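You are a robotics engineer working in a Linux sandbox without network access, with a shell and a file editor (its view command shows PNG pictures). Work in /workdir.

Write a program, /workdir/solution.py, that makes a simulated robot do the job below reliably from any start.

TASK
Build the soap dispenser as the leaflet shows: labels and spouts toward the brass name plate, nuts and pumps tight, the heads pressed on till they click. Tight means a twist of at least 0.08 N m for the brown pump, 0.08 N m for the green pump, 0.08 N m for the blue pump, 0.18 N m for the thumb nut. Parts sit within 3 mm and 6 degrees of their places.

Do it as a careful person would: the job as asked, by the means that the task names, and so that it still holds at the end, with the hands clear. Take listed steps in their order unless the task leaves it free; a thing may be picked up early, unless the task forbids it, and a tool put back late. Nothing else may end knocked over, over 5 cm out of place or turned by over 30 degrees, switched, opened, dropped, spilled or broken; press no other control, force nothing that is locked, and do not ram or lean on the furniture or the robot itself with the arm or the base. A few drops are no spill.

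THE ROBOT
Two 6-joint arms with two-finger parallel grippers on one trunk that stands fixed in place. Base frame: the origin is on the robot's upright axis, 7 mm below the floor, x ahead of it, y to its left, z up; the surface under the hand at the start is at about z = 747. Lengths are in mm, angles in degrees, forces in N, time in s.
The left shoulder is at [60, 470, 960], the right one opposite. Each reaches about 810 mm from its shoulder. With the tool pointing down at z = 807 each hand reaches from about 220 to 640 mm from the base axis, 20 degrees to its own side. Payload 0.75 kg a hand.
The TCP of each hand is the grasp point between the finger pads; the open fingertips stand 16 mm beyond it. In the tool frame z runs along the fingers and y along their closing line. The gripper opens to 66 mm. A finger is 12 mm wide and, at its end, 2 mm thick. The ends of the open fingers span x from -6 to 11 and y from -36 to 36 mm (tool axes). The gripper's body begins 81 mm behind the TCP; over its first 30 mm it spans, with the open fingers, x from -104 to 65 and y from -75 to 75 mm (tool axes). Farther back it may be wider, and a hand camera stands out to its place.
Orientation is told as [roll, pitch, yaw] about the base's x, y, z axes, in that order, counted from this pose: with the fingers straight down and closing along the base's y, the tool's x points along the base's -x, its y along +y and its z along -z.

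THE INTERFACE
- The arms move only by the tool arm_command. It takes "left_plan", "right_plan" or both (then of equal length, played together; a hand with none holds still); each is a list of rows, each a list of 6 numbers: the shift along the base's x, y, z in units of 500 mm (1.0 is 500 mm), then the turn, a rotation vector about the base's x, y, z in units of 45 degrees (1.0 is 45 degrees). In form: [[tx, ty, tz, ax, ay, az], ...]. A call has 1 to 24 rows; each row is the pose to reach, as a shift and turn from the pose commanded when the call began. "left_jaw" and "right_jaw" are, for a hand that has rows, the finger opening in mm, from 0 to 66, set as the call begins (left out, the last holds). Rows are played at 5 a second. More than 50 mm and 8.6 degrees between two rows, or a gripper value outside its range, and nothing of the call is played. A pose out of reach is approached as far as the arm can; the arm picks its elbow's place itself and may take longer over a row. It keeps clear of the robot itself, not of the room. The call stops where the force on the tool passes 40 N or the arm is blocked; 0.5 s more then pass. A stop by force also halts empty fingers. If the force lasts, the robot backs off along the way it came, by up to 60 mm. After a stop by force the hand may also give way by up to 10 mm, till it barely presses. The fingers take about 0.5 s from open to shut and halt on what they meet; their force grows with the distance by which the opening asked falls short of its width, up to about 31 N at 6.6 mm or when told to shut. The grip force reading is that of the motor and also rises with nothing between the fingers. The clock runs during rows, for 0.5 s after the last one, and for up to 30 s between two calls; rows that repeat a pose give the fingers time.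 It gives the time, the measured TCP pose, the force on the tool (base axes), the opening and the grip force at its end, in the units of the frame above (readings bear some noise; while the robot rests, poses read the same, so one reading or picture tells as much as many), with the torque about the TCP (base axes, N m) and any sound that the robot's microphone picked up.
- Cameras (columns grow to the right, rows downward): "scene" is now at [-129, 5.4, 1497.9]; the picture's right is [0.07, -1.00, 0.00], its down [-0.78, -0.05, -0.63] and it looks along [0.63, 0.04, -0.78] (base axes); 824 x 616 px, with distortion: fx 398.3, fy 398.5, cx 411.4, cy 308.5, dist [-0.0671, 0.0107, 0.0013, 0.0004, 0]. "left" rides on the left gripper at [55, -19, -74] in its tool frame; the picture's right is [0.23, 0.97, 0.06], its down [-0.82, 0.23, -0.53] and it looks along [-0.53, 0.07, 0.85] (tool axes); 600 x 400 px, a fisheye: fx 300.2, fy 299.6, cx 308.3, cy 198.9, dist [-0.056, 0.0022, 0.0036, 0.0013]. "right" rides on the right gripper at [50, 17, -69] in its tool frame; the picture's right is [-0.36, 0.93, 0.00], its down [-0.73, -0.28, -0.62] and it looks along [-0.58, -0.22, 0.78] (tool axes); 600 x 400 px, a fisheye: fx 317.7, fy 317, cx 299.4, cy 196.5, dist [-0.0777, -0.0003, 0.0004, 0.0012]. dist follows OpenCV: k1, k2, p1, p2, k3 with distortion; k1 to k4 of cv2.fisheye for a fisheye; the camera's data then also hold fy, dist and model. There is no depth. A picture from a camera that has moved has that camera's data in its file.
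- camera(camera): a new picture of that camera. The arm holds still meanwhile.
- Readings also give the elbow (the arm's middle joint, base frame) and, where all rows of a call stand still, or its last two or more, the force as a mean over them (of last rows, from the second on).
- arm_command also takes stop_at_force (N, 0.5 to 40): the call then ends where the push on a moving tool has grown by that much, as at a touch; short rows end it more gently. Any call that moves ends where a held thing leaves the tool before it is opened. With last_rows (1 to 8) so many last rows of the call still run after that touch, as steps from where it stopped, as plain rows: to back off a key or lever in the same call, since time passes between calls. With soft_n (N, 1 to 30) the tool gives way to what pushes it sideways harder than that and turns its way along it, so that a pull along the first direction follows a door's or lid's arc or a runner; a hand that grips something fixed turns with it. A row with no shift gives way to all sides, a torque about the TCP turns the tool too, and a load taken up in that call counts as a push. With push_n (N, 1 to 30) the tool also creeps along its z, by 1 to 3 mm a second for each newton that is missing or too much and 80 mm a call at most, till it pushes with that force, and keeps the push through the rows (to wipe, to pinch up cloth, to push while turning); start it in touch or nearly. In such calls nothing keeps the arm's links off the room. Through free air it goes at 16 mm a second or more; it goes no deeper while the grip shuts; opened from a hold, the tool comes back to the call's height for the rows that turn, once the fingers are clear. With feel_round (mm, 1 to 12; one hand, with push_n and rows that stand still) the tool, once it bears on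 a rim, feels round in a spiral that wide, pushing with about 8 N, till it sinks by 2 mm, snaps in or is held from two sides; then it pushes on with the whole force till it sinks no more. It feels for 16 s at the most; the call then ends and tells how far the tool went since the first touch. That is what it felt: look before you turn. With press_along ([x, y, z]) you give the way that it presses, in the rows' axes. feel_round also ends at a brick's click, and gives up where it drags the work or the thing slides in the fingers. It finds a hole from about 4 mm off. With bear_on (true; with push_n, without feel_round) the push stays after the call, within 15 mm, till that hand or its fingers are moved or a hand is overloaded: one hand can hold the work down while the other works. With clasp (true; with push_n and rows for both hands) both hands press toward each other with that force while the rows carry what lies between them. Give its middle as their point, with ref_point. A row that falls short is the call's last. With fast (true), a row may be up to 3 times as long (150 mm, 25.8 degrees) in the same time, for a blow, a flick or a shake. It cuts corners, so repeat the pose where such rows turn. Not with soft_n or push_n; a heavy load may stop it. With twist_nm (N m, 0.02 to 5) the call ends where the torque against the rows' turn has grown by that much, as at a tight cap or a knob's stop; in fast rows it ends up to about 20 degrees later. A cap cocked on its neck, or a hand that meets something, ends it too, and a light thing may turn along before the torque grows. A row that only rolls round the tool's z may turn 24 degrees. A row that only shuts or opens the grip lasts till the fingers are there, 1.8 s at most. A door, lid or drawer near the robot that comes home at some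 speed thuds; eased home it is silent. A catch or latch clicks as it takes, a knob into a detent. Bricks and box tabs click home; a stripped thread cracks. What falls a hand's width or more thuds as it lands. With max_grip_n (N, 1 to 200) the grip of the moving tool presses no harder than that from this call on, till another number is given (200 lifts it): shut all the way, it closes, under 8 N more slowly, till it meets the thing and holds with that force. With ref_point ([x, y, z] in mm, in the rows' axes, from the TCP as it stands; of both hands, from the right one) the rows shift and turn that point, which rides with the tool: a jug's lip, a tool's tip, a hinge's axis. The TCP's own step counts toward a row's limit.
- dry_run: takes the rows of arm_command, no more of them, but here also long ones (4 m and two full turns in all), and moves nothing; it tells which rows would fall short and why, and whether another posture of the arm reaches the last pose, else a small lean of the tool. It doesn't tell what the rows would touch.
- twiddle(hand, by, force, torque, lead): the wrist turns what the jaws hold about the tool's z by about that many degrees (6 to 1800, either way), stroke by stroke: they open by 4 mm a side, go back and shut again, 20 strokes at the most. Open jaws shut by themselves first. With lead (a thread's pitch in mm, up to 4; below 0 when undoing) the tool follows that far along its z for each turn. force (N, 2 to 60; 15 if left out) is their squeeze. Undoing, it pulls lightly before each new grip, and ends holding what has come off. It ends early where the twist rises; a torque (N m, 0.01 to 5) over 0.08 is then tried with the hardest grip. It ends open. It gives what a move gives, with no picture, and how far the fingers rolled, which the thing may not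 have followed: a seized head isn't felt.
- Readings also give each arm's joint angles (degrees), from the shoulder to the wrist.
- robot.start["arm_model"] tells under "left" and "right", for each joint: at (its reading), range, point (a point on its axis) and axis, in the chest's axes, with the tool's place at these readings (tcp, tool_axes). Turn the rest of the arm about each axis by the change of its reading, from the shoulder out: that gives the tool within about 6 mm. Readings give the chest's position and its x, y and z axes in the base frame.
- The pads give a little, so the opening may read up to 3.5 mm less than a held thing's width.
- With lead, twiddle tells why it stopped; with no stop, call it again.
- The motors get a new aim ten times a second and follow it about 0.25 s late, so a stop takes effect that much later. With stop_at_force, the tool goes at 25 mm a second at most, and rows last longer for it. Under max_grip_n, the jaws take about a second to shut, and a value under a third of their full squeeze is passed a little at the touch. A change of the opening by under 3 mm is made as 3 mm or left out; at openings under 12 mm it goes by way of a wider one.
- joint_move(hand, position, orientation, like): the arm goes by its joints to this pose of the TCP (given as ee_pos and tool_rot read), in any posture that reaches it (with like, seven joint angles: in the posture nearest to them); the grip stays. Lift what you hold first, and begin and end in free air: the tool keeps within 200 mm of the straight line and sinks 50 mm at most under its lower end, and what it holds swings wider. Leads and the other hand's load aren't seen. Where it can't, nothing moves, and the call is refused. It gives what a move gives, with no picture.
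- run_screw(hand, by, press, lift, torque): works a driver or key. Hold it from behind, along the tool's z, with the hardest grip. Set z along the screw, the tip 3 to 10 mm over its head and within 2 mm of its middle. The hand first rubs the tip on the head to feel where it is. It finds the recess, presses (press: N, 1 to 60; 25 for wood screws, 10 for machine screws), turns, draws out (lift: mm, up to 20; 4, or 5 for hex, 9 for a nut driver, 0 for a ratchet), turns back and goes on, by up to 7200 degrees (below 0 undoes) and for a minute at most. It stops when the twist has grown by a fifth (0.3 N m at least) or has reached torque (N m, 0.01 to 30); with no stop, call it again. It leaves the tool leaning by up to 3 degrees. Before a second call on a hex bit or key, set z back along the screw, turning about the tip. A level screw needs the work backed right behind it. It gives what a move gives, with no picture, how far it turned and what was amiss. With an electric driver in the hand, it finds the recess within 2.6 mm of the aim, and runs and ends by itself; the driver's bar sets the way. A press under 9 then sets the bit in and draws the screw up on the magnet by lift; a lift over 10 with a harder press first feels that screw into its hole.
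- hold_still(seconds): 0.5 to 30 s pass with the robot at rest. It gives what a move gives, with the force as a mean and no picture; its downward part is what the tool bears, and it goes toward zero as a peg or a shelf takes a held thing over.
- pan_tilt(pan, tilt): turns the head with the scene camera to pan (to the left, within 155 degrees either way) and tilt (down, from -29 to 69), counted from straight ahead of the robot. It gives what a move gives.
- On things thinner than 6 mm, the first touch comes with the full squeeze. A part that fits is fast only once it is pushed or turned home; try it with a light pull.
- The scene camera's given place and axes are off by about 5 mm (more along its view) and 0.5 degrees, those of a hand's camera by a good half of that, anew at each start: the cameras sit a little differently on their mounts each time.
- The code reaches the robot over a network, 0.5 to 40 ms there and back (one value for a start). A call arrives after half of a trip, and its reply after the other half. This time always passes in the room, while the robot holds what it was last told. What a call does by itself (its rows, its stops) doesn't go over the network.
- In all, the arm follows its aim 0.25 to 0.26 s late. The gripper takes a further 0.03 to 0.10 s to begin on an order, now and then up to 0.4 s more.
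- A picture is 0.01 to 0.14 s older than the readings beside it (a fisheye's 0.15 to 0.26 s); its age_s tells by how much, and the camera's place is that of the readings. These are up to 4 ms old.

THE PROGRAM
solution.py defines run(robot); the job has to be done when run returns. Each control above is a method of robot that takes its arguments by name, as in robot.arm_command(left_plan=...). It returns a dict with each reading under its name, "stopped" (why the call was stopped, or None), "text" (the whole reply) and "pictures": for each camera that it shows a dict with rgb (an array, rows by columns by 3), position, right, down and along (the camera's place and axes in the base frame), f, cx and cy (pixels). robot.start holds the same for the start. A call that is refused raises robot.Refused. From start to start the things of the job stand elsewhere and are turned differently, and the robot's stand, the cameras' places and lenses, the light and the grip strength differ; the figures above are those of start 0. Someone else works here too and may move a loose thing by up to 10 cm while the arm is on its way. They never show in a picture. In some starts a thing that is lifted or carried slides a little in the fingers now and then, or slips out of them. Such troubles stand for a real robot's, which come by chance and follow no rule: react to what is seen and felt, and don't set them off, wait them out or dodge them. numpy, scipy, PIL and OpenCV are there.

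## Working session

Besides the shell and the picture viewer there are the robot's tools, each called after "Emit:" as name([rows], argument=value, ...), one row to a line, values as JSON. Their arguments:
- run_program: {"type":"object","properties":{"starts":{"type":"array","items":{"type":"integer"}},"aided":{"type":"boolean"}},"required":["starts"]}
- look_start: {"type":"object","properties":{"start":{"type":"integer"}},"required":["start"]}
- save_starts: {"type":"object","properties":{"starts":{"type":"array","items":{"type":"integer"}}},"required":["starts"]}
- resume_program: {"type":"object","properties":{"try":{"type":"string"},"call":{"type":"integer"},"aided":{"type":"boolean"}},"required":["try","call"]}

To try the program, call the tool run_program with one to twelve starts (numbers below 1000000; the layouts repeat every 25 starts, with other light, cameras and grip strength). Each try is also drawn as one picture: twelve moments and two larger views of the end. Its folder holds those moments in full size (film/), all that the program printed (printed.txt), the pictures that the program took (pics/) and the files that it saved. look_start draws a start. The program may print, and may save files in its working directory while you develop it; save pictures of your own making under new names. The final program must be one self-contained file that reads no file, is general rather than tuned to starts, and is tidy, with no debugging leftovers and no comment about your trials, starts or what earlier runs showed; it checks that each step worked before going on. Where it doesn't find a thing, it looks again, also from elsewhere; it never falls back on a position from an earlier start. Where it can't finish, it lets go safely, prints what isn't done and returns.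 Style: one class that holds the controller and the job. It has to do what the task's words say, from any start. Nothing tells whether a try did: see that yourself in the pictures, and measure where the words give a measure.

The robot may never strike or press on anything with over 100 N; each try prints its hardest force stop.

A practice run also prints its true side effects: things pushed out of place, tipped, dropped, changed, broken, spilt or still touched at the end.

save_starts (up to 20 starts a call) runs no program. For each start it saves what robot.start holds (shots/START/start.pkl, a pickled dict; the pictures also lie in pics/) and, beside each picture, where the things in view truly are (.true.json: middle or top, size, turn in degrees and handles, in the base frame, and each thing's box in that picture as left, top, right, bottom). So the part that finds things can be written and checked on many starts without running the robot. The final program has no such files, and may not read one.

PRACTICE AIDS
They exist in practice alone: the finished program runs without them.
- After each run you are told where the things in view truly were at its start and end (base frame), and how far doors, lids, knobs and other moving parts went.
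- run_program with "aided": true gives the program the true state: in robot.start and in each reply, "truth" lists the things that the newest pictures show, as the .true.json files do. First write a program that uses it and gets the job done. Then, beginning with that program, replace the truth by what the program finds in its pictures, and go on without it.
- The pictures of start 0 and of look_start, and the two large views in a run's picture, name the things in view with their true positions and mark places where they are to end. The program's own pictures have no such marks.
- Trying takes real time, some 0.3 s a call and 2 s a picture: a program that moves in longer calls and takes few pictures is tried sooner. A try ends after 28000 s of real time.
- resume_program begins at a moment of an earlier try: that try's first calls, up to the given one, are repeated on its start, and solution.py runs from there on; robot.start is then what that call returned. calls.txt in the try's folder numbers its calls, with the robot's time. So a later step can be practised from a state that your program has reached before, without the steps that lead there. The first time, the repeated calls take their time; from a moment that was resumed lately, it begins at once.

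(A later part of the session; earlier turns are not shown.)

Emit:
run_program(starts=[0,1,2,3,4,5,6,7,8,9,10,11], aided=true)

```text
start 0: the program ran to its end; ended at 1359 s after 935 calls; force stops 0; side effects: none; picture: runs/035_start0/film.png
truly, at the start (base frame, mm): dispenser base middle [348.0, 108.0, 808.0], turned -5.0 degrees; brown bottle middle [417.0, 459.0, 808.0], turned 147.0 degrees; green bottle middle [421.0, 290.0, 808.0], turned -147.0 degrees; blue bottle middle [572.0, 447.0, 808.0], turned -36.0 degrees; lock bar middle [282.0, 335.0, 764.0], turned 100.0 degrees; brown pump middle [465.0, -198.0, 763.0], turned -68.0 degrees; brown pump head middle [305.0, -47.0, 757.0], turned -154.0 degrees; green pump middle [419.0, -451.0, 763.0], turned -59.0 degrees; green pump head middle [502.0, -112.0, 757.0], turned 89.0 degrees; blue pump middle [446.0, 5.0, 763.0], turned -32.0 degrees; blue pump head middle [374.0, -153.0, 757.0], turned -75.0 degrees; thumb nut middle [256.0, -210.0, 755.0], turned -4.0 degrees; thumb nut middle [597.0, -96.0, 755.0], turned -38.0 degrees; pump stand middle [560.0, -246.0, 802.0], turned -70.0 degrees; bar rest middle [284.0, 331.0, 754.0], turned -79.0 degrees; leaflet middle [654.0, 155.0, 879.0], turned -82.0 degrees
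truly, at the end (base frame, mm): dispenser base middle [350.0, 115.0, 808.0], turned -2.0 degrees; brown bottle middle [288.0, 117.0, 820.0], turned -4.0 degrees; green bottle middle [350.0, 115.0, 820.0], turned -4.0 degrees; blue bottle middle [411.0, 113.0, 820.0], turned -2.0 degrees; lock bar middle [349.0, 116.0, 857.0], turned 178.0 degrees; brown pump middle [288.0, 117.0, 836.0], turned -84.0 degrees; brown pump head middle [287.0, 105.0, 903.0], turned -4.0 degrees; green pump middle [350.0, 115.0, 836.0], turned -95.0 degrees; green pump head middle [349.0, 103.0, 903.0], turned -2.0 degrees; blue pump middle [411.0, 113.0, 836.0], turned 109.0 degrees; blue pump head middle [411.0, 101.0, 904.0], turned -3.0 degrees; thumb nut middle [234.0, 119.0, 868.0], turned -46.0 degrees; thumb nut middle [466.0, 111.0, 868.0], turned -140.0 degrees; bar rest middle [284.0, 331.0, 754.0], turned -79.0 degrees

start 1: the program ran to its end; ended at 1504 s after 981 calls; force stops 0; side effects: none; picture: runs/035_start1/film.png
truly, at the start (base frame, mm): dispenser base middle [466.0, 64.0, 806.0], turned -70.0 degrees; brown bottle middle [481.0, 271.0, 806.0], turned 21.0 degrees; green bottle middle [567.0, 326.0, 806.0], turned -4.0 degrees; blue bottle middle [404.0, 238.0, 806.0], turned -84.0 degrees; lock bar middle [429.0, 439.0, 762.0], turned -128.0 degrees; brown pump middle [387.0, -229.0, 761.0], turned -54.0 degrees; brown pump head middle [569.0, -76.0, 755.0], turned -70.0 degrees; green pump middle [674.0, -150.0, 760.0], turned -59.0 degrees; green pump head middle [567.0, 153.0, 755.0], turned -30.0 degrees; blue pump middle [487.0, -336.0, 761.0], turned -50.0 degrees; blue pump head middle [671.0, 77.0, 755.0], turned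 -10.0 degrees; thumb nut middle [601.0, 67.0, 753.0], turned -65.0 degrees; thumb nut middle [325.0, 10.0, 753.0], turned -88.0 degrees; bar rest middle [424.0, 436.0, 752.0], turned -114.0 degrees; pump stand middle [616.0, -226.0, 800.0], turned -88.0 degrees
truly, at the end (base frame, mm): dispenser base middle [361.0, 25.0, 806.0], turned -62.0 degrees; brown bottle middle [333.0, 80.0, 818.0], turned -62.0 degrees; green bottle middle [361.0, 25.0, 818.0], turned -64.0 degrees; blue bottle middle [390.0, -30.0, 818.0], turned -64.0 degrees; lock bar middle [363.0, 25.0, 855.0], turned 118.0 degrees; brown pump middle [333.0, 80.0, 834.0], turned -152.0 degrees; brown pump head middle [322.0, 75.0, 901.0], turned -62.0 degrees; green pump middle [361.0, 25.0, 834.0], turned -179.0 degrees; green pump head middle [351.0, 20.0, 901.0], turned -62.0 degrees; blue pump middle [390.0, -30.0, 834.0], turned -44.0 degrees; blue pump head middle [380.0, -35.0, 902.0], turned -61.0 degrees; thumb nut middle [307.0, 128.0, 866.0], turned -26.0 degrees; thumb nut middle [416.0, -77.0, 866.0], turned 174.0 degrees; bar rest middle [424.0, 436.0, 752.0], turned -114.0 degrees

start 2: the program ran to its end; ended at 209 s after 63 calls; force stops 0; side effects: none; picture: runs/035_start2/film.png
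truly, at the start (base frame, mm): dispenser base middle [396.0, 54.0, 802.0], turned 172.0 degrees; brown bottle middle [643.0, 50.0, 802.0], turned -112.0 degrees; green bottle middle [574.0, 253.0, 802.0], turned -53.0 degrees; blue bottle middle [630.0, 445.0, 802.0], turned 14.0 degrees; lock bar middle [276.0, 311.0, 758.0], turned -104.0 degrees; brown pump middle [620.0, -64.0, 757.0], turned -165.0 degrees; brown pump head middle [361.0, -94.0, 751.0], turned -59.0 degrees; green pump middle [369.0, -188.0, 757.0], turned -122.0 degrees; green pump head middle [449.0, -111.0, 751.0], turned -173.0 degrees; blue pump middle [701.0, -313.0, 757.0], turned 113.0 degrees; blue pump head middle [514.0, -198.0, 751.0], turned 94.0 degrees; thumb nut middle [425.0, -367.0, 749.0], turned 139.0 degrees; thumb nut middle [504.0, -310.0, 749.0], turned -92.0 degrees; bar rest middle [275.0, 308.0, 748.0], turned -83.0 degrees; pump stand middle [638.0, -287.0, 796.0], turned -86.0 degrees
truly, at the end (base frame, mm): dispenser base middle [396.0, 54.0, 802.0], turned 172.0 degrees; brown bottle middle [643.0, 50.0, 802.0], turned -112.0 degrees; green bottle middle [574.0, 253.0, 802.0], turned -53.0 degrees; blue bottle middle [630.0, 445.0, 802.0], turned 14.0 degrees; lock bar middle [276.0, 311.0, 758.0], turned -104.0 degrees; brown pump middle [620.0, -64.0, 757.0], turned -165.0 degrees; brown pump head middle [361.0, -94.0, 751.0], turned -59.0 degrees; green pump middle [369.0, -188.0, 757.0], turned -122.0 degrees; green pump head middle [449.0, -111.0, 751.0], turned -173.0 degrees; blue pump middle [701.0, -313.0, 757.0], turned 113.0 degrees; blue pump head middle [514.0, -198.0, 751.0], turned 94.0 degrees; thumb nut middle [425.0, -367.0, 749.0],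 turned 139.0 degrees; thumb nut middle [504.0, -310.0, 749.0], turned -92.0 degrees; bar rest middle [275.0, 308.0, 748.0], turned -83.0 degrees

start 3: the program ran to its end; ended at 668 s after 431 calls; force stops 0; side effects: none; picture: runs/035_start3/film.png
truly, at the start (base frame, mm): dispenser base middle [519.0, 157.0, 792.0], turned -46.0 degrees; brown bottle middle [613.0, 536.0, 792.0], turned -20.0 degrees; green bottle middle [311.0, 187.0, 792.0], turned -31.0 degrees; blue bottle middle [364.0, 337.0, 792.0], turned -178.0 degrees; lock bar middle [281.0, 422.0, 748.0], turned 86.0 degrees; brown pump middle [415.0, -75.0, 747.0], turned -147.0 degrees; brown pump head middle [358.0, -180.0, 741.0], turned 175.0 degrees; green pump middle [351.0, 39.0, 747.0], turned -152.0 degrees; green pump head middle [289.0, -70.0, 741.0], turned 157.0 degrees; blue pump middle [602.0, -246.0, 747.0], turned 154.0 degrees; blue pump head middle [320.0, -287.0, 741.0], turned 40.0 degrees; thumb nut middle [518.0, -378.0, 739.0], turned -156.0 degrees; thumb nut middle [300.0, 102.0, 739.0], turned -160.0 degrees; pump stand middle [538.0, -112.0, 786.0], turned -117.0 degrees; bar rest middle [283.0, 416.0, 738.0], turned -87.0 degrees
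truly, at the end (base frame, mm): dispenser base middle [461.0, 235.0, 792.0], turned -79.0 degrees; brown bottle middle [449.0, 296.0, 804.0], turned -79.0 degrees; green bottle middle [461.0, 235.0, 804.0], turned -79.0 degrees; blue bottle middle [473.0, 174.0, 804.0], turned -80.0 degrees; lock bar middle [460.0, 235.0, 842.0], turned -79.0 degrees; brown pump middle [415.0, -75.0, 747.0], turned -147.0 degrees; brown pump head middle [358.0, -180.0, 741.0], turned 175.0 degrees; green pump middle [304.0, 39.0, 747.0], turned -105.0 degrees; green pump head middle [230.0, -140.0, 741.0], turned -152.0 degrees; blue pump middle [602.0, -246.0, 747.0], turned 154.0 degrees; blue pump head middle [320.0, -287.0, 741.0], turned 40.0 degrees; thumb nut middle [518.0, -378.0, 739.0], turned -156.0 degrees; thumb nut middle [259.0, -109.0, 744.0], turned 52.0 degrees; bar rest middle [284.0, 416.0, 738.0], turned -88.0 degrees

start 4: the program ran to its end; ended at 1445 s after 990 calls; force stops 0; side effects: none; picture: runs/035_start4/film.png
truly, at the start (base frame, mm): dispenser base middle [355.0, 68.0, 809.0], turned 6.0 degrees; brown bottle middle [396.0, 344.0, 809.0], turned 18.0 degrees; green bottle middle [338.0, 438.0, 809.0], turned -62.0 degrees; blue bottle middle [497.0, 348.0, 809.0], turned 143.0 degrees; lock bar middle [317.0, 257.0, 765.0], turned 113.0 degrees; brown pump middle [601.0, -203.0, 764.0], turned -94.0 degrees; brown pump head middle [372.0, -318.0, 758.0], turned 83.0 degrees; green pump middle [350.0, -43.0, 764.0], turned 161.0 degrees; green pump head middle [480.0, -380.0, 758.0], turned -99.0 degrees; blue pump middle [466.0, -285.0, 764.0], turned -7.0 degrees; blue pump head middle [552.0, -56.0, 758.0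], turned -166.0 degrees; thumb nut middle [346.0, -174.0, 756.0], turned 49.0 degrees; thumb nut middle [228.0, 199.0, 756.0], turned 70.0 degrees; bar rest middle [321.0, 256.0, 755.0], turned -83.0 degrees; pump stand middle [550.0, -161.0, 803.0], turned -32.0 degrees; leaflet middle [728.0, 102.0, 881.0], turned -78.0 degrees
truly, at the end (base frame, mm): dispenser base middle [345.0, 47.0, 809.0], turned 17.0 degrees; brown bottle middle [286.0, 29.0, 821.0], turned 15.0 degrees; green bottle middle [345.0, 47.0, 821.0], turned 17.0 degrees; blue bottle middle [404.0, 65.0, 821.0], turned 16.0 degrees; lock bar middle [346.0, 47.0, 858.0], turned -163.0 degrees; brown pump middle [286.0, 29.0, 837.0], turned -169.0 degrees; brown pump head middle [289.0, 18.0, 904.0], turned 17.0 degrees; green pump middle [345.0, 47.0, 837.0], turned -33.0 degrees; green pump head middle [348.0, 35.0, 904.0], turned 15.0 degrees; blue pump middle [404.0, 65.0, 837.0], turned -85.0 degrees; blue pump head middle [408.0, 54.0, 904.0], turned 19.0 degrees; thumb nut middle [234.0, 13.0, 869.0], turned 80.0 degrees; thumb nut middle [456.0, 81.0, 869.0], turned 141.0 degrees; bar rest middle [321.0, 256.0, 755.0], turned -83.0 degrees

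start 5: the program ran to its end; ended at 433 s after 198 calls; force stops 0; side effects: none; picture: runs/035_start5/film.png
truly, at the start (base frame, mm): dispenser base middle [439.0, 4.0, 792.0], turned -100.0 degrees; brown bottle middle [477.0, 389.0, 792.0], turned -15.0 degrees; green bottle middle [529.0, 202.0, 792.0], turned -147.0 degrees; blue bottle middle [680.0, 416.0, 792.0], turned -132.0 degrees; lock bar middle [341.0, 364.0, 748.0], turned 96.0 degrees; brown pump middle [422.0, -394.0, 747.0], turned 180.0 degrees; brown pump head middle [243.0, -340.0, 741.0], turned -173.0 degrees; green pump middle [566.0, -340.0, 747.0], turned 75.0 degrees; green pump head middle [535.0, 10.0, 741.0], turned -142.0 degrees; blue pump middle [525.0, -379.0, 747.0], turned -32.0 degrees; blue pump head middle [289.0, -126.0, 741.0], turned 42.0 degrees; thumb nut middle [285.0, 60.0, 739.0], turned 15.0 degrees; thumb nut middle [600.0, 81.0, 739.0], turned -177.0 degrees; pump stand middle [444.0, -298.0, 786.0], turned -70.0 degrees; bar rest middle [341.0, 359.0, 738.0], turned -84.0 degrees
truly, at the end (base frame, mm): dispenser base middle [406.0, 14.0, 792.0], turned -104.0 degrees; brown bottle middle [477.0, 389.0, 792.0], turned -15.0 degrees; green bottle middle [529.0, 202.0, 792.0], turned -147.0 degrees; blue bottle middle [680.0, 416.0, 792.0], turned -132.0 degrees; lock bar middle [341.0, 364.0, 748.0], turned 96.0 degrees; brown pump middle [342.0, -449.0, 747.0], turned 64.0 degrees; brown pump head middle [243.0, -340.0, 741.0], turned -173.0 degrees; green pump middle [869.0, -421.0, 747.0], turned -15.0 degrees; green pump head middle [535.0, 10.0, 741.0], turned -142.0 degrees; blue pump middle [563.0, -404.0, 747.0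], turned 149.0 degrees; blue pump head middle [289.0, -126.0, 741.0], turned 42.0 degrees; thumb nut middle [517.0, 524.0, 739.0], turned 147.0 degrees; thumb nut middle [600.0, 81.0, 739.0], turned -177.0 degrees; bar rest middle [341.0, 359.0, 738.0], turned -84.0 degrees; pump stand middle [445.0, -297.0, 786.0], turned 110.0 degrees

start 6: the program ran to its end; ended at 419 s after 237 calls; force stops 0; side effects: none; picture: runs/035_start6/film.png
truly, at the start (base frame, mm): dispenser base middle [461.0, 60.0, 801.0], turned -96.0 degrees; brown bottle middle [456.0, 310.0, 801.0], turned 151.0 degrees; green bottle middle [269.0, 164.0, 801.0], turned 140.0 degrees; blue bottle middle [307.0, 82.0, 801.0], turned 139.0 degrees; lock bar middle [328.0, 327.0, 757.0], turned -81.0 degrees; brown pump middle [518.0, -288.0, 756.0], turned -145.0 degrees; brown pump head middle [309.0, -74.0, 750.0], turned -147.0 degrees; green pump middle [257.0, -247.0, 756.0], turned 118.0 degrees; green pump head middle [439.0, -117.0, 750.0], turned -166.0 degrees; blue pump middle [662.0, -320.0, 756.0], turned -136.0 degrees; blue pump head middle [377.0, -298.0, 750.0], turned 12.0 degrees; thumb nut middle [280.0, 12.0, 748.0], turned 90.0 degrees; thumb nut middle [347.0, -161.0, 748.0], turned -51.0 degrees; bar rest middle [323.0, 324.0, 747.0], turned -91.0 degrees; pump stand middle [561.0, -273.0, 795.0], turned -66.0 degrees; leaflet middle [713.0, 189.0, 873.0], turned -87.0 degrees
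truly, at the end (base frame, mm): dispenser base middle [459.0, 76.0, 801.0], turned -97.0 degrees; brown bottle middle [456.0, 310.0, 801.0], turned 151.0 degrees; green bottle middle [269.0, 164.0, 801.0], turned 140.0 degrees; blue bottle middle [307.0, 82.0, 801.0], turned 139.0 degrees; lock bar middle [328.0, 327.0, 757.0], turned -81.0 degrees; brown pump middle [297.0, -204.0, 756.0], turned 28.0 degrees; brown pump head middle [309.0, -74.0, 750.0], turned -147.0 degrees; green pump middle [257.0, -247.0, 756.0], turned 118.0 degrees; green pump head middle [439.0, -117.0, 750.0], turned -166.0 degrees; blue pump middle [444.0, -323.0, 756.0], turned -153.0 degrees; blue pump head middle [377.0, -298.0, 750.0], turned 12.0 degrees; thumb nut middle [280.0, 12.0, 748.0], turned 90.0 degrees; thumb nut middle [347.0, -161.0, 748.0], turned -51.0 degrees; bar rest middle [323.0, 324.0, 747.0], turned -91.0 degrees

start 7: the program ran to its end; ended at 354 s after 146 calls; force stops 0; side effects: none; picture: runs/035_start7/film.png
truly, at the start (base frame, mm): dispenser base middle [543.0, -98.0, 791.0], turned 120.0 degrees; brown bottle middle [291.0, -90.0, 791.0], turned -151.0 degrees; green bottle middle [584.0, 334.0, 791.0], turned -74.0 degrees; blue bottle middle [486.0, 326.0, 791.0], turned 19.0 degrees; lock bar middle [302.0, 187.0, 747.0], turned 101.0 degrees; brown pump middle [273.0, -302.0, 746.0], turned 83.0 degrees; brown pump head middle [436.0, -288.0, 740.0], turned -137.0 degrees; green pump middle [501.0, -266.0, 746.0], turned 43.0 degrees; green pump head middle [390.0, -566.0, 740.0], turned -55.0 degrees; blue pump middle [315.0, -257.0, 746.0], turned -113.0 degrees; blue pump head middle [329.0, -532.0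, 740.0], turned 90.0 degrees; thumb nut middle [370.0, -81.0, 738.0], turned 75.0 degrees; thumb nut middle [371.0, -242.0, 738.0], turned 6.0 degrees; bar rest middle [303.0, 182.0, 737.0], turned -77.0 degrees; pump stand middle [541.0, -446.0, 785.0], turned -39.0 degrees
truly, at the end (base frame, mm): dispenser base middle [495.0, -124.0, 791.0], turned 118.0 degrees; brown bottle middle [291.0, -90.0, 791.0], turned -151.0 degrees; green bottle middle [584.0, 334.0, 791.0], turned -74.0 degrees; blue bottle middle [486.0, 326.0, 791.0], turned 19.0 degrees; lock bar middle [302.0, 187.0, 747.0], turned 101.0 degrees; brown pump middle [273.0, -302.0, 746.0], turned 83.0 degrees; brown pump head middle [435.0, -289.0, 740.0], turned -138.0 degrees; green pump middle [250.0, -490.0, 746.0], turned 162.0 degrees; green pump head middle [390.0, -566.0, 740.0], turned -55.0 degrees; blue pump middle [315.0, -257.0, 746.0], turned -113.0 degrees; blue pump head middle [329.0, -532.0, 740.0], turned 90.0 degrees; thumb nut middle [364.0, -330.0, 738.0], turned 22.0 degrees; thumb nut middle [371.0, -242.0, 738.0], turned 6.0 degrees; pump stand middle [541.0, -446.0, 785.0], turned -39.0 degrees; coffee spoon middle [257.0, 782.0, 747.0], turned -86.0 degrees; green tea carton middle [370.0, 815.0, 764.0], turned -82.0 degrees

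start 8: the program ran to its end; ended at 1778 s after 1122 calls; force stops 0; side effects: none; picture: runs/035_start8/film.png
truly, at the start (base frame, mm): dispenser base middle [486.0, -59.0, 810.0], turned 64.0 degrees; brown bottle middle [493.0, 192.0, 811.0], turned -149.0 degrees; green bottle middle [553.0, 468.0, 811.0], turned -26.0 degrees; blue bottle middle [453.0, 457.0, 811.0], turned -110.0 degrees; lock bar middle [295.0, 250.0, 767.0], turned -104.0 degrees; brown pump middle [428.0, -510.0, 766.0], turned 134.0 degrees; brown pump head middle [344.0, -127.0, 760.0], turned 28.0 degrees; green pump middle [500.0, -500.0, 766.0], turned -14.0 degrees; green pump head middle [367.0, -303.0, 760.0], turned -107.0 degrees; blue pump middle [620.0, -461.0, 766.0], turned 69.0 degrees; blue pump head middle [276.0, -22.0, 760.0], turned 125.0 degrees; thumb nut middle [313.0, -389.0, 758.0], turned -168.0 degrees; thumb nut middle [333.0, -208.0, 758.0], turned -26.0 degrees; bar rest middle [299.0, 251.0, 757.0], turned -117.0 degrees; pump stand middle [521.0, -355.0, 805.0], turned -68.0 degrees
truly, at the end (base frame, mm): dispenser base middle [408.0, 128.0, 810.0], turned 46.0 degrees; brown bottle middle [366.0, 83.0, 823.0], turned 46.0 degrees; green bottle middle [408.0, 127.0, 823.0], turned 46.0 degrees; blue bottle middle [451.0, 172.0, 823.0], turned 45.0 degrees; lock bar middle [407.0, 128.0, 860.0], turned 47.0 degrees; brown pump middle [366.0, 83.0, 839.0], turned 133.0 degrees; brown pump head middle [382.0, 81.0, 909.0], turned 64.0 degrees; green pump middle [408.0, 127.0, 839.0], turned 105.0 degrees; green pump head middle [367.0, -303.0, 760.0], turned -107.0 degrees; blue pump middle [451.0, 172.0, 839.0],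 turned -92.0 degrees; blue pump head middle [276.0, -22.0, 760.0], turned 125.0 degrees; thumb nut middle [488.0, 212.0, 871.0], turned 164.0 degrees; thumb nut middle [328.0, 44.0, 871.0], turned -6.0 degrees; leaflet middle [743.0, -101.0, 882.0], turned -87.0 degrees; pump stand middle [521.0, -355.0, 805.0], turned -68.0 degrees; bar rest middle [300.0, 251.0, 757.0], turned -116.0 degrees

start 9: the program ran to its end; ended at 1486 s after 969 calls; force stops 0; side effects: none; picture: runs/035_start9/film.png
truly, at the start (base frame, mm): dispenser base middle [459.0, 173.0, 806.0], turned 160.0 degrees; brown bottle middle [530.0, 461.0, 806.0], turned 79.0 degrees; green bottle middle [373.0, 319.0, 806.0], turned 58.0 degrees; blue bottle middle [469.0, 302.0, 806.0], turned 97.0 degrees; lock bar middle [277.0, 366.0, 762.0], turned 80.0 degrees; brown pump middle [344.0, 89.0, 761.0], turned -59.0 degrees; brown pump head middle [263.0, -306.0, 755.0], turned -68.0 degrees; green pump middle [447.0, -381.0, 761.0], turned -81.0 degrees; green pump head middle [309.0, -15.0, 755.0], turned 52.0 degrees; blue pump middle [549.0, 22.0, 761.0], turned -146.0 degrees; blue pump head middle [297.0, -98.0, 755.0], turned -127.0 degrees; thumb nut middle [404.0, -70.0, 753.0], turned 137.0 degrees; thumb nut middle [230.0, 161.0, 753.0], turned 24.0 degrees; bar rest middle [281.0, 368.0, 752.0], turned -104.0 degrees; pump stand middle [544.0, -248.0, 800.0], turned -34.0 degrees
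truly, at the end (base frame, mm): dispenser base middle [386.0, 138.0, 806.0], turned -180.0 degrees; brown bottle middle [448.0, 139.0, 818.0], turned 178.0 degrees; green bottle middle [386.0, 138.0, 818.0], turned 179.0 degrees; blue bottle middle [324.0, 138.0, 818.0], turned 178.0 degrees; lock bar middle [386.0, 139.0, 855.0], turned -180.0 degrees; brown pump middle [448.0, 139.0, 834.0], turned -119.0 degrees; brown pump head middle [448.0, 151.0, 901.0], turned 179.0 degrees; green pump middle [386.0, 138.0, 834.0], turned -80.0 degrees; green pump head middle [386.0, 150.0, 901.0], turned 180.0 degrees; blue pump middle [324.0, 138.0, 834.0], turned -171.0 degrees; blue pump head middle [324.0, 150.0, 901.0], turned 180.0 degrees; thumb nut middle [270.0, 138.0, 866.0], turned -173.0 degrees; thumb nut middle [502.0, 139.0, 866.0], turned -71.0 degrees; bar rest middle [280.0, 368.0, 752.0], turned -104.0 degrees

start 10: the program ran to its end; ended at 1191 s after 676 calls; force stops 0; side effects: none; picture: runs/035_start10/film.png
truly, at the start (base frame, mm): dispenser base middle [439.0, -3.0, 798.0], turned -114.0 degrees; brown bottle middle [325.0, 539.0, 798.0], turned 49.0 degrees; green bottle middle [428.0, 308.0, 798.0], turned -149.0 degrees; blue bottle middle [527.0, 260.0, 798.0], turned -101.0 degrees; lock bar middle [237.0, 299.0, 754.0], turned -79.0 degrees; brown pump middle [603.0, 152.0, 753.0], turned -128.0 degrees; brown pump head middle [468.0, -281.0, 747.0], turned -4.0 degrees; green pump middle [457.0, -175.0, 753.0], turned 39.0 degrees; green pump head middle [423.0, -373.0, 747.0], turned 156.0 degrees; blue pump middle [356.0, -284.0, 753.0], turned 80.0 degrees; blue pump head middle [577.0, 5.0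, 747.0], turned -160.0 degrees; thumb nut middle [568.0, -114.0, 745.0], turned -45.0 degrees; thumb nut middle [310.0, -127.0, 745.0], turned -13.0 degrees; pump stand middle [605.0, -283.0, 792.0], turned -105.0 degrees; green tea carton middle [217.0, 945.0, 771.0], turned -74.0 degrees; coffee spoon middle [109.0, 896.0, 753.0], turned -78.0 degrees
truly, at the end (base frame, mm): dispenser base middle [378.0, 74.0, 798.0], turned -116.0 degrees; brown bottle middle [405.0, 130.0, 810.0], turned -118.0 degrees; green bottle middle [378.0, 74.0, 810.0], turned -119.0 degrees; blue bottle middle [350.0, 18.0, 810.0], turned -116.0 degrees; lock bar middle [377.0, 74.0, 847.0], turned -116.0 degrees; brown pump middle [405.0, 130.0, 826.0], turned 82.0 degrees; brown pump head middle [468.0, -281.0, 747.0], turned -4.0 degrees; green pump middle [378.0, 74.0, 826.0], turned 87.0 degrees; green pump head middle [423.0, -373.0, 747.0], turned 156.0 degrees; blue pump middle [356.0, -284.0, 753.0], turned 80.0 degrees; blue pump head middle [577.0, 5.0, 747.0], turned -160.0 degrees; thumb nut middle [429.0, 179.0, 858.0], turned -5.0 degrees; thumb nut middle [327.0, -30.0, 858.0], turned -6.0 degrees; bar rest middle [238.0, 304.0, 744.0], turned -73.0 degrees

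start 11: the program ran to its end; ended at 598 s after 399 calls; force stops 0; side effects: none; picture: runs/035_start11/film.png
truly, at the start (base frame, mm): dispenser base middle [427.0, -187.0, 807.0], turned -95.0 degrees; brown bottle middle [558.0, -97.0, 807.0], turned -100.0 degrees; green bottle middle [537.0, 150.0, 807.0], turned 27.0 degrees; blue bottle middle [555.0, 42.0, 807.0], turned 0.0 degrees; lock bar middle [394.0, 188.0, 763.0], turned -104.0 degrees; brown pump middle [497.0, -606.0, 762.0], turned -115.0 degrees; brown pump head middle [225.0, -386.0, 756.0], turned 114.0 degrees; green pump middle [539.0, -512.0, 762.0], turned -92.0 degrees; green pump head middle [220.0, -510.0, 756.0], turned -143.0 degrees; blue pump middle [328.0, -438.0, 762.0], turned 64.0 degrees; blue pump head middle [572.0, -183.0, 756.0], turned -107.0 degrees; thumb nut middle [325.0, -87.0, 754.0], turned 41.0 degrees; thumb nut middle [350.0, -130.0, 754.0], turned 104.0 degrees; pump stand middle [420.0, -507.0, 801.0], turned -106.0 degrees; bar rest middle [397.0, 192.0, 753.0], turned -124.0 degrees; coffee spoon middle [510.0, 756.0, 763.0], turned -104.0 degrees
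truly, at the end (base frame, mm): dispenser base middle [412.0, -168.0, 807.0], turned -86.0 degrees; brown bottle middle [409.0, -106.0, 819.0], turned -86.0 degrees; green bottle middle [412.0, -168.0, 819.0], turned -87.0 degrees; blue bottle middle [417.0, -229.0, 820.0], turned -86.0 degrees; lock bar middle [411.0, -169.0, 857.0], turned 94.0 degrees; brown pump middle [497.0, -606.0, 762.0], turned -115.0 degrees; brown pump head middle [225.0, -386.0, 756.0], turned 114.0 degrees; green pump middle [539.0, -512.0, 762.0], turned -92.0 degrees; green pump head middle [220.0, -510.0, 756.0], turned -143.0 degrees; blue pump middle [328.0, -438.0, 762.0], turned 64.0 degrees; blue pump head middle [572.0, -183.0, 756.0], turned -107.0 degrees; thumb nut middle [325.0, -87.0, 754.0], turned 41.0 degrees; thumb nut middle [262.0, -181.0, 754.0], turned -66.0 degrees; pump stand middle [420.0, -507.0, 801.0], turned -106.0 degrees
```

```bash
cd /workdir; ls; ls src; wc -l src/*; ls runs | tail -20; cat lg
```

```text
__pycache__
build.sh
cams.py
crop.py
dev
dry.sh
e
ex
lg
main.py
mk.sh
mont.py
pics
runs
shots
show.sh
solution.py
src
start0
tab.py
v
10_geometry.py
20_shapes.py
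30_vision.py
40_hand.py
50_state.py
55_seeing.py
60_moving.py
65_finding.py
70_handling.py
80_job.py
   167 src/10_geometry.py
   217 src/20_shapes.py
   326 src/30_vision.py
   110 src/40_hand.py
   149 src/50_state.py
   214 src/55_seeing.py
   164 src/60_moving.py
   100 src/65_finding.py
   268 src/70_handling.py
   385 src/80_job.py
  2100 total
032_start0
033_start0
034_start0
034_start11
034_start14
034_start20
034_start24
034_start3
035_start0
035_start1
035_start10
035_start11
035_start2
035_start3
035_start4
035_start5
035_start6
035_start7
035_start8
035_start9
#!/bin/bash
# lg run_start [from] [to] : log without routine lines
awk -v a=${2:-0} -v b=${3:-99999} '{ if (match($0,/^\[[0-9]+\]/)) n=substr($0,2,RLENGTH-2)+0; if (n>=a && n<=b) print }' /workdir/runs/$1/dev.txt | tr -s ' ' | sed 's/; the commanded pose is now the measured one//' | cut -c1-${W:-170}
```

```bash
cd /workdir; cat src/80_job.py
```

```text
    # Bringing the base within reach. The hands have to come straight down on it.

    def stretch(self, poses):
        """The longest span from shoulder to wrist that the work takes, for each pose of the base."""
        wrists = carry(poses, np.r_[grid(POCKETS, [0], [230]), grid(POSTS, [0], [190])] + Z * HAND)
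        return np.min([length(wrists - arm.root.pose[:3, 3]) for arm in self.arms], 0).max(-1)

    def dragged(self, handle, step):
        """The poses that the base trails through when a point on its long axis is pulled."""
        track = [self.base.pose @ shift(X * handle)]
        for _ in range(6):
            swerve = np.cross(track[-1][:3, 0] * handle, step) / (handle ** 2 + GYRATION ** 2)
            track.append(nudge(track[-1], np.r_[step, np.degrees(swerve)] / 6))
        return track @ shift(-X * handle)

    def in_way(self, thing, track):
        gaps = clearance(FINISHED, carry(invert(track), hull(thing, thing.pose)[:, :3])).min(-1)
        return gaps.min() < min(16, gaps[0] - 3)

    def hindrance(self, thing, solids):
        """The cost of taking a thing past these solids and the room's own."""
        return self.access(thing, np.r_[self.obstacles(*self.things[1:]), solids])

    def stuck(self):
        """The parts that can't be cleared away while the base stands where it does."""
        return [self.bar] + [part for part in self.loose_parts()
                             if self.hindrance(part, self.solids(self.base, 3)) > 9]

    def choose_drag(self):
        """The easiest drag of the base to where it leaves room for everything else."""
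        drags = grid(range(-300, 301, 15), range(-300, 301, 15), [0], (0, *POSTS))
        fixed, stuck = self.obstacles(self.base, *self.loose_parts())[1:], self.stuck()
        outline, best = hull(self.base, ROOM)[:, :3], Record(cost=np.inf)
        for *step, handle in drags[np.argsort(length(drags[:, :3]))]:
            track = self.dragged(handle, step)
            stretch, points = self.stretch(track[-1]), carry(track, outline)
            cost = any(step) + length(step) / 100 + max(stretch - 575, 0) / 12
            if cost >= best.cost or stretch > (588 if any(step) else 594):
                continue
            room, overhang = clearance(fixed, points).min(-1), np.mean(self.footing(points) < -0.3, -1)
            if (room.min() < min(14, room[0] - 3) or overhang[-1] > max(overhang[0], 0.25)
                    or any(self.in_way(thing, track) for thing in stuck + [self.stand])):
                continue
            cost += any(step) * (3 * np.exp(-room[-1] / 20) + 6 * overhang[-1])
            cost += sum(self.in_way(part, track) for part in self.loose_parts())
            if cost < best.cost:
                cost += sum(min(self.onward(part, part.pose[None], track[-1]).min(), 8) * weight
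                            for part, weight in zip(self.parts, (0.08, 0.08, 0.08, 0.5)))
            if cost < best.cost and all(self.hindrance(thing, placed(FINISHED, track[-1], 3)) < 15
                                        for thing in stuck):
                best = Record(handle=handle, step=np.array(step), track=track, cost=cost)
        if best.cost == np.inf:
            raise RuntimeError("there is no place within reach for the base")
        return best

    def clear_way(self, track):
        """Moves the parts that the base would run into, or that it or the stand would wall in."""
        walls = np.r_[placed(FINISHED, self.site, 3), placed(self.stand.shape.solids, self.home, 3)]
        self.reserved = [placed(FINISHED, pose) for pose in track] + [placed(FINISHED, self.site, 15)]
        for part in without(self.loose_parts(), self.stuck()):
            if self.in_way(part, track) or self.hindrance(part, walls) > 5:
                self.set_aside(part)
        self.restore_stand()

    def slide(self, drag):
        """Drags the base, which is too heavy to lift, a stretch toward its site."""
        base, step = self.base, drag.step / np.ceil(length(drag.step) / 100)
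        goal = self.dragged(drag.handle, step)[-1]
        grips = [grip for grip in base.grips if abs(grip.pose[0, 3] - drag.handle) < 55]
        move = self.plan(base, goal[None], grips)
        if not move:
            blocker = self.blocker(altered(base, grips=grips), ())
            if not blocker:
                raise RuntimeError("no hand gets at the base")
            return self.set_aside(blocker, base)
        arm, held = move.arm, self.grasp(base, move)
        self.play(arm, self.line(arm, shift(8 * unit(step)) @ goal @ invert(held), 5))
        self.push(arm, arm.joints, 0)
        base.pose = nudge(base.pose, gap(self.tool(arm) @ held, base.pose) * (1, 1, 0, 0, 0, 1))
        self.loosen(base, (3, 3, 0, 0, 0, 3))
        arm.haven = self.tool(arm)[:3, 3] + move.way_out.shifts[-1]
        self.let_go(arm)

    def place_base(self):
        for _ in range(10):
            self.read_mark(self.base)
            drag = self.choose_drag()
            self.site = drag.track[-1]
            self.note("site", drag.handle, drag.step, drag.cost, self.stretch(self.base.pose))
            self.clear_way(drag.track)
            if not drag.step.any():
                return
            self.slide(drag)
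        raise RuntimeError("the base doesn't come within reach")

    # Mounting a part

    def target(self, thing, height=0):
        """The pose this high over a part's seat, in line with the part that carries it."""
        seat = thing.seat.copy()
        if thing.support:
            level = seat[2, 3] - thing.support.seat[2, 3]
            seat[:2, 3] = carry(thing.support.pose, Z * level)[:2]
        return self.base.pose @ shift(Z * height) @ seat

    def miss(self, thing, tip=ROOM):
        return gap(self.pose(thing) @ tip, self.target(thing) @ tip)

    def fetch(self, thing):
        """Brings a part over its seat, by way of other spots if no single grip can do that."""
        for _ in range(5):
            self.read_mark(self.base)
            (self.read_mark if thing.kind == "bottle" else self.find)(thing)
            self.site = self.base.pose
            move = self.plan(thing, self.site @ self.seats(thing),
                             [grip for grip in thing.grips if grip.final], rise=thing.fitting.rise)
            if move:
                arm, thing.seat = move.arm, invert(self.site) @ move.goal
                self.pick(thing, move)
                over = self.holding(arm, self.target(thing, thing.fitting.rise))
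                self.check_hold(arm)
                self.travel(arm, self.solve(arm, over))
                self.confirm(arm, self.base, self.site)
                return arm
            self.set_aside(thing)
        raise RuntimeError(f"no grip brings the {thing.name} to its place")

    def check_hold(self, arm):
        thing = arm.load
        stray = gap(invert(thing.pose) @ shift(11 * Z), arm.grip.pose @ shift(11 * Z))
        if length(stray * (1, 1, 0.6, 0.5, 0.5, 0.2)) > thing.fitting.slip or not thing.trust:
            self.note("stray", stray)
            raise RuntimeError(f"the {thing.name} has slid in the fingers")

    def line_up(self, arm, gate, offset):
        """Brings the load down to a gate in shrinking steps, looking after each one."""
        def goal(height):
            return self.holding(arm, shift(offset) @ self.target(thing, gate.entry + height))
        thing = arm.load
        if self.miss(thing)[2] > gate.entry + 20:
            self.settle(arm, goal(20), 3, 10)
        for _ in range(9):
            self.look(arm)
            self.check_hold(arm)
            *sideways, height = self.miss(thing, gate.tip)[:3] - offset - Z * gate.entry
            self.note("line", np.r_[sideways, height], self.miss(thing)[3:])
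            if height < 5.5 and length(sideways) < gate.tolerance:
                return
            if height < 4:
                self.trim(arm, goal(height), thing.pose @ gate.tip)
            else:
                self.glide(arm, goal(max(0.55 * height, 2.5)), 3)

    def lower(self, arm, height, offset=0 * Z):
        goal = self.holding(arm, shift(offset) @ self.target(arm.load, height))
        return self.play(arm, self.line(arm, goal, 2))

    def sink(self, arm, gate, offset):
        """Lowers the load into a gate, and tells whether it went in.

        A head is pressed as hard as the grip allows. A nut's thread may seize it with a jerk.
        """
        thing = arm.load
        stopped = self.lower(arm, gate.entry - gate.depth, offset)
        if thing.kind == "head" and self.press(arm, thing, 24) or thing.kind == "nut" and stopped:
            return True
        self.look(arm)
        miss = self.miss(thing, gate.tip)
        self.note("sunk", miss, self.reading[f"{arm.name}_force"])
        if gate.depth < 5:
            return length(miss[:2]) < 1.6 and miss[2] < gate.entry + 2
        return miss[2] < gate.entry - 3

    def press(self, arm, thing, limit):
        """Pushes a head down ever harder, and tells whether it clicked."""
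        clicks, joints = self.clicks, arm.joints
        for force in range(12, limit + 1, 4):
            self.push(arm, joints, force)
            self.note("push", force, self.reading[f"{arm.name}_force"], self.tool(arm)[:3, 3])
            if self.clicks > clicks:
                thing.fast = True
                break
        self.push(arm, arm.joints, 0)
        return thing.fast

    def draw_back(self, arm, gate):
        """Lifts the load out of a gate, and tells whether it came. A caught nut doesn't."""
        before = self.tool(arm)
        self.play(arm, self.line(arm, shift(8 * Z) @ before, 3))
        self.note("pulled", gap(self.tool(arm), before), self.reading[f"{arm.name}_force"])
        if arm.load.kind == "nut" and gap(self.tool(arm), before)[2] < 4:
            self.push(arm, arm.joints, 0)
            return False
        self.glide(arm, self.holding(arm, self.target(arm.load, gate.entry + 15)), 4)
        return True

    def mount(self, thing):
        arm = self.fetch(thing)
        for gate in thing.fitting.gates:
            for attempt in range(6):
                offset = self.random.normal(0, 0.8 * (attempt > 1), 3) * (1, 1, 0)
                self.line_up(arm, gate, offset)
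                if self.sink(arm, gate, offset) or not self.draw_back(arm, gate):
                    break
            else:
                raise RuntimeError(f"the {thing.name} won't go in")
        if gate.depth > 5:
            self.lower(arm, thing.fitting.rest)
        self.leave(arm)

    def leave(self, arm):
        """Lets go of a part in its place."""
        rest = invert(self.base.pose) @ self.target(arm.load, arm.load.fitting.rest)
        self.loosen(self.base, JOLT)
        self.release(arm, rest, (1, 1, 1, 0.5, 0.5, 1.5), self.base)

    # Fastening a part

    def over(self, arm, thing, level):
        """The tool pose, at its present roll, with the pads on a part's axis at this level."""
        axis = self.target(thing) @ shift(Z * (level + 11))
        axis[:2, 3] = carry(self.pose(thing), 8 * Z)[:2]
        return axis @ turn(Z, heading((invert(axis) @ self.tool(arm))[:3, 1]) - 90) @ DOWN

    def come_over(self, thing, jaw):
        """Brings the handier arm upright over a mounted part."""
        tool = self.target(thing, 75) @ DOWN
        postures = [np.r_[self.solve(arm, tool)[:5], 0] for arm in self.arms]
        choice = np.argmin(strain(np.array(postures)) + [arm.parked / 2 for arm in self.arms])
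        arm, joints = self.arms[choice], postures[choice]
        arm.grip, joints[5] = thing.grips[0], arm.joints[5]
        self.travel(arm, joints, jaw)
        self.confirm(arm, thing, self.pose(thing))
        return arm

    def twist(self, arm):
        return -np.dot(self.reading[f"{arm.name}_wrist_torque"], self.read_tool(arm.name)[:3, 2])

    def torque_up(self, arm, torque):
        """Turns on in small steps, and tells whether the twist has passed the torque."""
        twists = []
        for _ in range(12):
            self.roll(arm, arm.joints[5] + arm.lag[5] + 1.5, 2)
            twists.append(self.twist(arm))
            if len(twists) > 1 and np.mean(twists[-2:]) > torque + 0.11:
                break
        self.note("twists", (1000 * np.array(twists)).astype(int), arm.joints[5])
        return np.mean(twists[-2:]) > torque + 0.06

    def tighten(self, thing):
        """Screws a nut or pump down stroke by stroke, till it is tight."""
        fitting, arm = thing.fitting, self.come_over(thing, thing.grips[0].jaw)
        height = np.clip(self.miss(thing)[2], 0, fitting.rest)
        self.settle(arm, self.over(arm, thing, height + 28), 2)
        for _ in range(int(1.5 * fitting.rest / fitting.pitch) + 3):
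            self.roll(arm, -STROKE)
            self.confirm(arm, thing, self.pose(thing))
            height = np.clip(self.miss(thing)[2], 0, fitting.rest)
            self.settle(arm, self.over(arm, thing, height + 8.5), 1, 4)
            self.shut(arm, thing)
            start = arm.joints[5]
            stopped = self.roll(arm, STROKE, 14, fitting.pitch, twist_nm=0.1)
            self.note("stroke", height, arm.joints[5], stopped, self.miss(thing), self.opening(arm))
            sunk = min(height, fitting.pitch * (arm.joints[5] - start) / 360)
            thing.pose = shift(-Z * sunk) @ thing.pose
            self.loosen(thing, (0.3, 0.3, 0.6 * fitting.pitch, 0, 0, 0))
            self.loosen(self.base, JOLT)
            if thing.support:
                self.loosen(thing.support, (0.4, 0.4, 0, 0, 0, 2))
            thing.fast = stopped and self.torque_up(arm, fitting.torque)
            if thing.fast:
                return self.let_go(arm)
            self.jaw(arm, arm.grip.jaw)
        raise RuntimeError(f"the {thing.name} doesn't come tight")

    def press_home(self, thing):
        """Presses a stiff head on with the shut fingertips."""
        arm = self.come_over(thing, 30)
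        for level in (55, 45):
            self.settle(arm, self.over(arm, thing, level) @ shift(-3.6 * X), 1, 5)
            self.look(arm)
        self.jaw(arm, 6)
        self.play(arm, self.line(arm, self.over(arm, thing, 30) @ shift(-3.6 * X), 2))
        clicked = self.press(arm, thing, 40)
        self.loosen(thing, (0.5, 0.5, 8, 1, 1, 2))
        self.retreat(arm)
        self.let_go(arm)
        if not clicked:
            raise RuntimeError(f"the {thing.name} didn't click")

    def present(self, thing):
        """Whether a mounted part is still there. One that didn't show is looked at anew."""
        for _ in range(3):
            if thing.fit <= GOOD_FIT:
                self.examine(thing)
        return thing.trust > 0

    def seated(self, thing):
        distance, angle = departure(thing, self.pose(thing), self.target(thing, 1))
        self.note("seated", thing, self.miss(thing), int(100 * thing.fit), int(100 * thing.trust))
        return distance < 3 + thing.fast and angle < 6

    def install(self, thing):
        if self.stretch(self.base.pose) > 599:
            self.place_base()
        if thing.mounted and not self.present(thing):
            self.lose(thing)
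        if not thing.mounted or (thing.kind in ("bottle", "bar") and not self.seated(thing)):
            self.mount(thing)
        if thing.fitting.pitch and not thing.fast:
            self.tighten(thing)
        elif thing.kind == "head" and not thing.fast:
            self.press_home(thing)
        thing.done = self.present(thing) and self.seated(thing)
        if not thing.done:
            self.loosen(thing, 2 * self.freedom(thing))
            self.examine(thing)
            thing.done = self.present(thing) and self.seated(thing)
        if not thing.done and not (thing.fast and thing.trust):
            raise RuntimeError(f"the {thing.name} doesn't sit in its place")

    # The job

    def lose(self, thing):
        """Takes a thing to have fallen, and to lie somewhere below where it was."""
        place = shift(self.pose(thing)[:3, 3] * (1, 1, 0))
        self.assume(thing, self.table.pose @ place @ thing.rests[0], (30, 30, 1, 1, 1, 15),
                    under=self.table)
        thing.trust, thing.upset, thing.fast = 0, 1, False
        thing.votes[:] = 0

    def engaged(self, thing):
        """Whether a part in the hand is down on its seat, where a thread may have caught it."""
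        miss = self.miss(thing)
        return thing.fitting and length(miss[:2]) < 4 and miss[2] < thing.fitting.rest + 3

    def recover(self):
        """Gets the hands free and clear after a mishap."""
        for arm in self.arms:
            if arm.grip and (arm.load or not arm.parked):
                thing = arm.load
                self.push(arm, arm.joints, 0)
                if thing and self.opening(arm) < 4.5:
                    self.lose(thing)
                    arm.load = None
                elif thing and self.engaged(thing):
                    self.leave(arm)
                if not arm.load:
                    self.jaw(arm, arm.grip.jaw)
                self.retreat(arm)
                self.look(arm)
                if arm.load:
                    self.set_aside(arm.load)

    def attempt(self, step, *arguments):
        """Does a step, starting it afresh after a mishap, and tells whether it worked."""
        for retry in range(9):
            try:
                if retry:
                    self.recover()
                step(*arguments)
                return True
            except (RuntimeError, LookupError, ValueError, self.robot.Refused) as trouble:
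                print(f"Trouble: {trouble}")
                self.note("trouble")
        return False

    def build(self):
        if (self.home is not None or self.attempt(self.survey)) and (
                any(part.mounted for part in self.parts) or self.attempt(self.place_base)):
            for part in self.parts:
                if part.done:
                    continue
                self.note("begin", part)
                if not self.attempt(self.install, part):
                    break
        for step in (self.recover, self.restore_stand, self.overview):
            self.attempt(step)
        missing = [part.name for part in self.parts if not part.done]
        print("Not done: " + ", ".join(missing) if missing else "The dispenser is built.")


def run(robot):
    Dispenser(robot).build()
```

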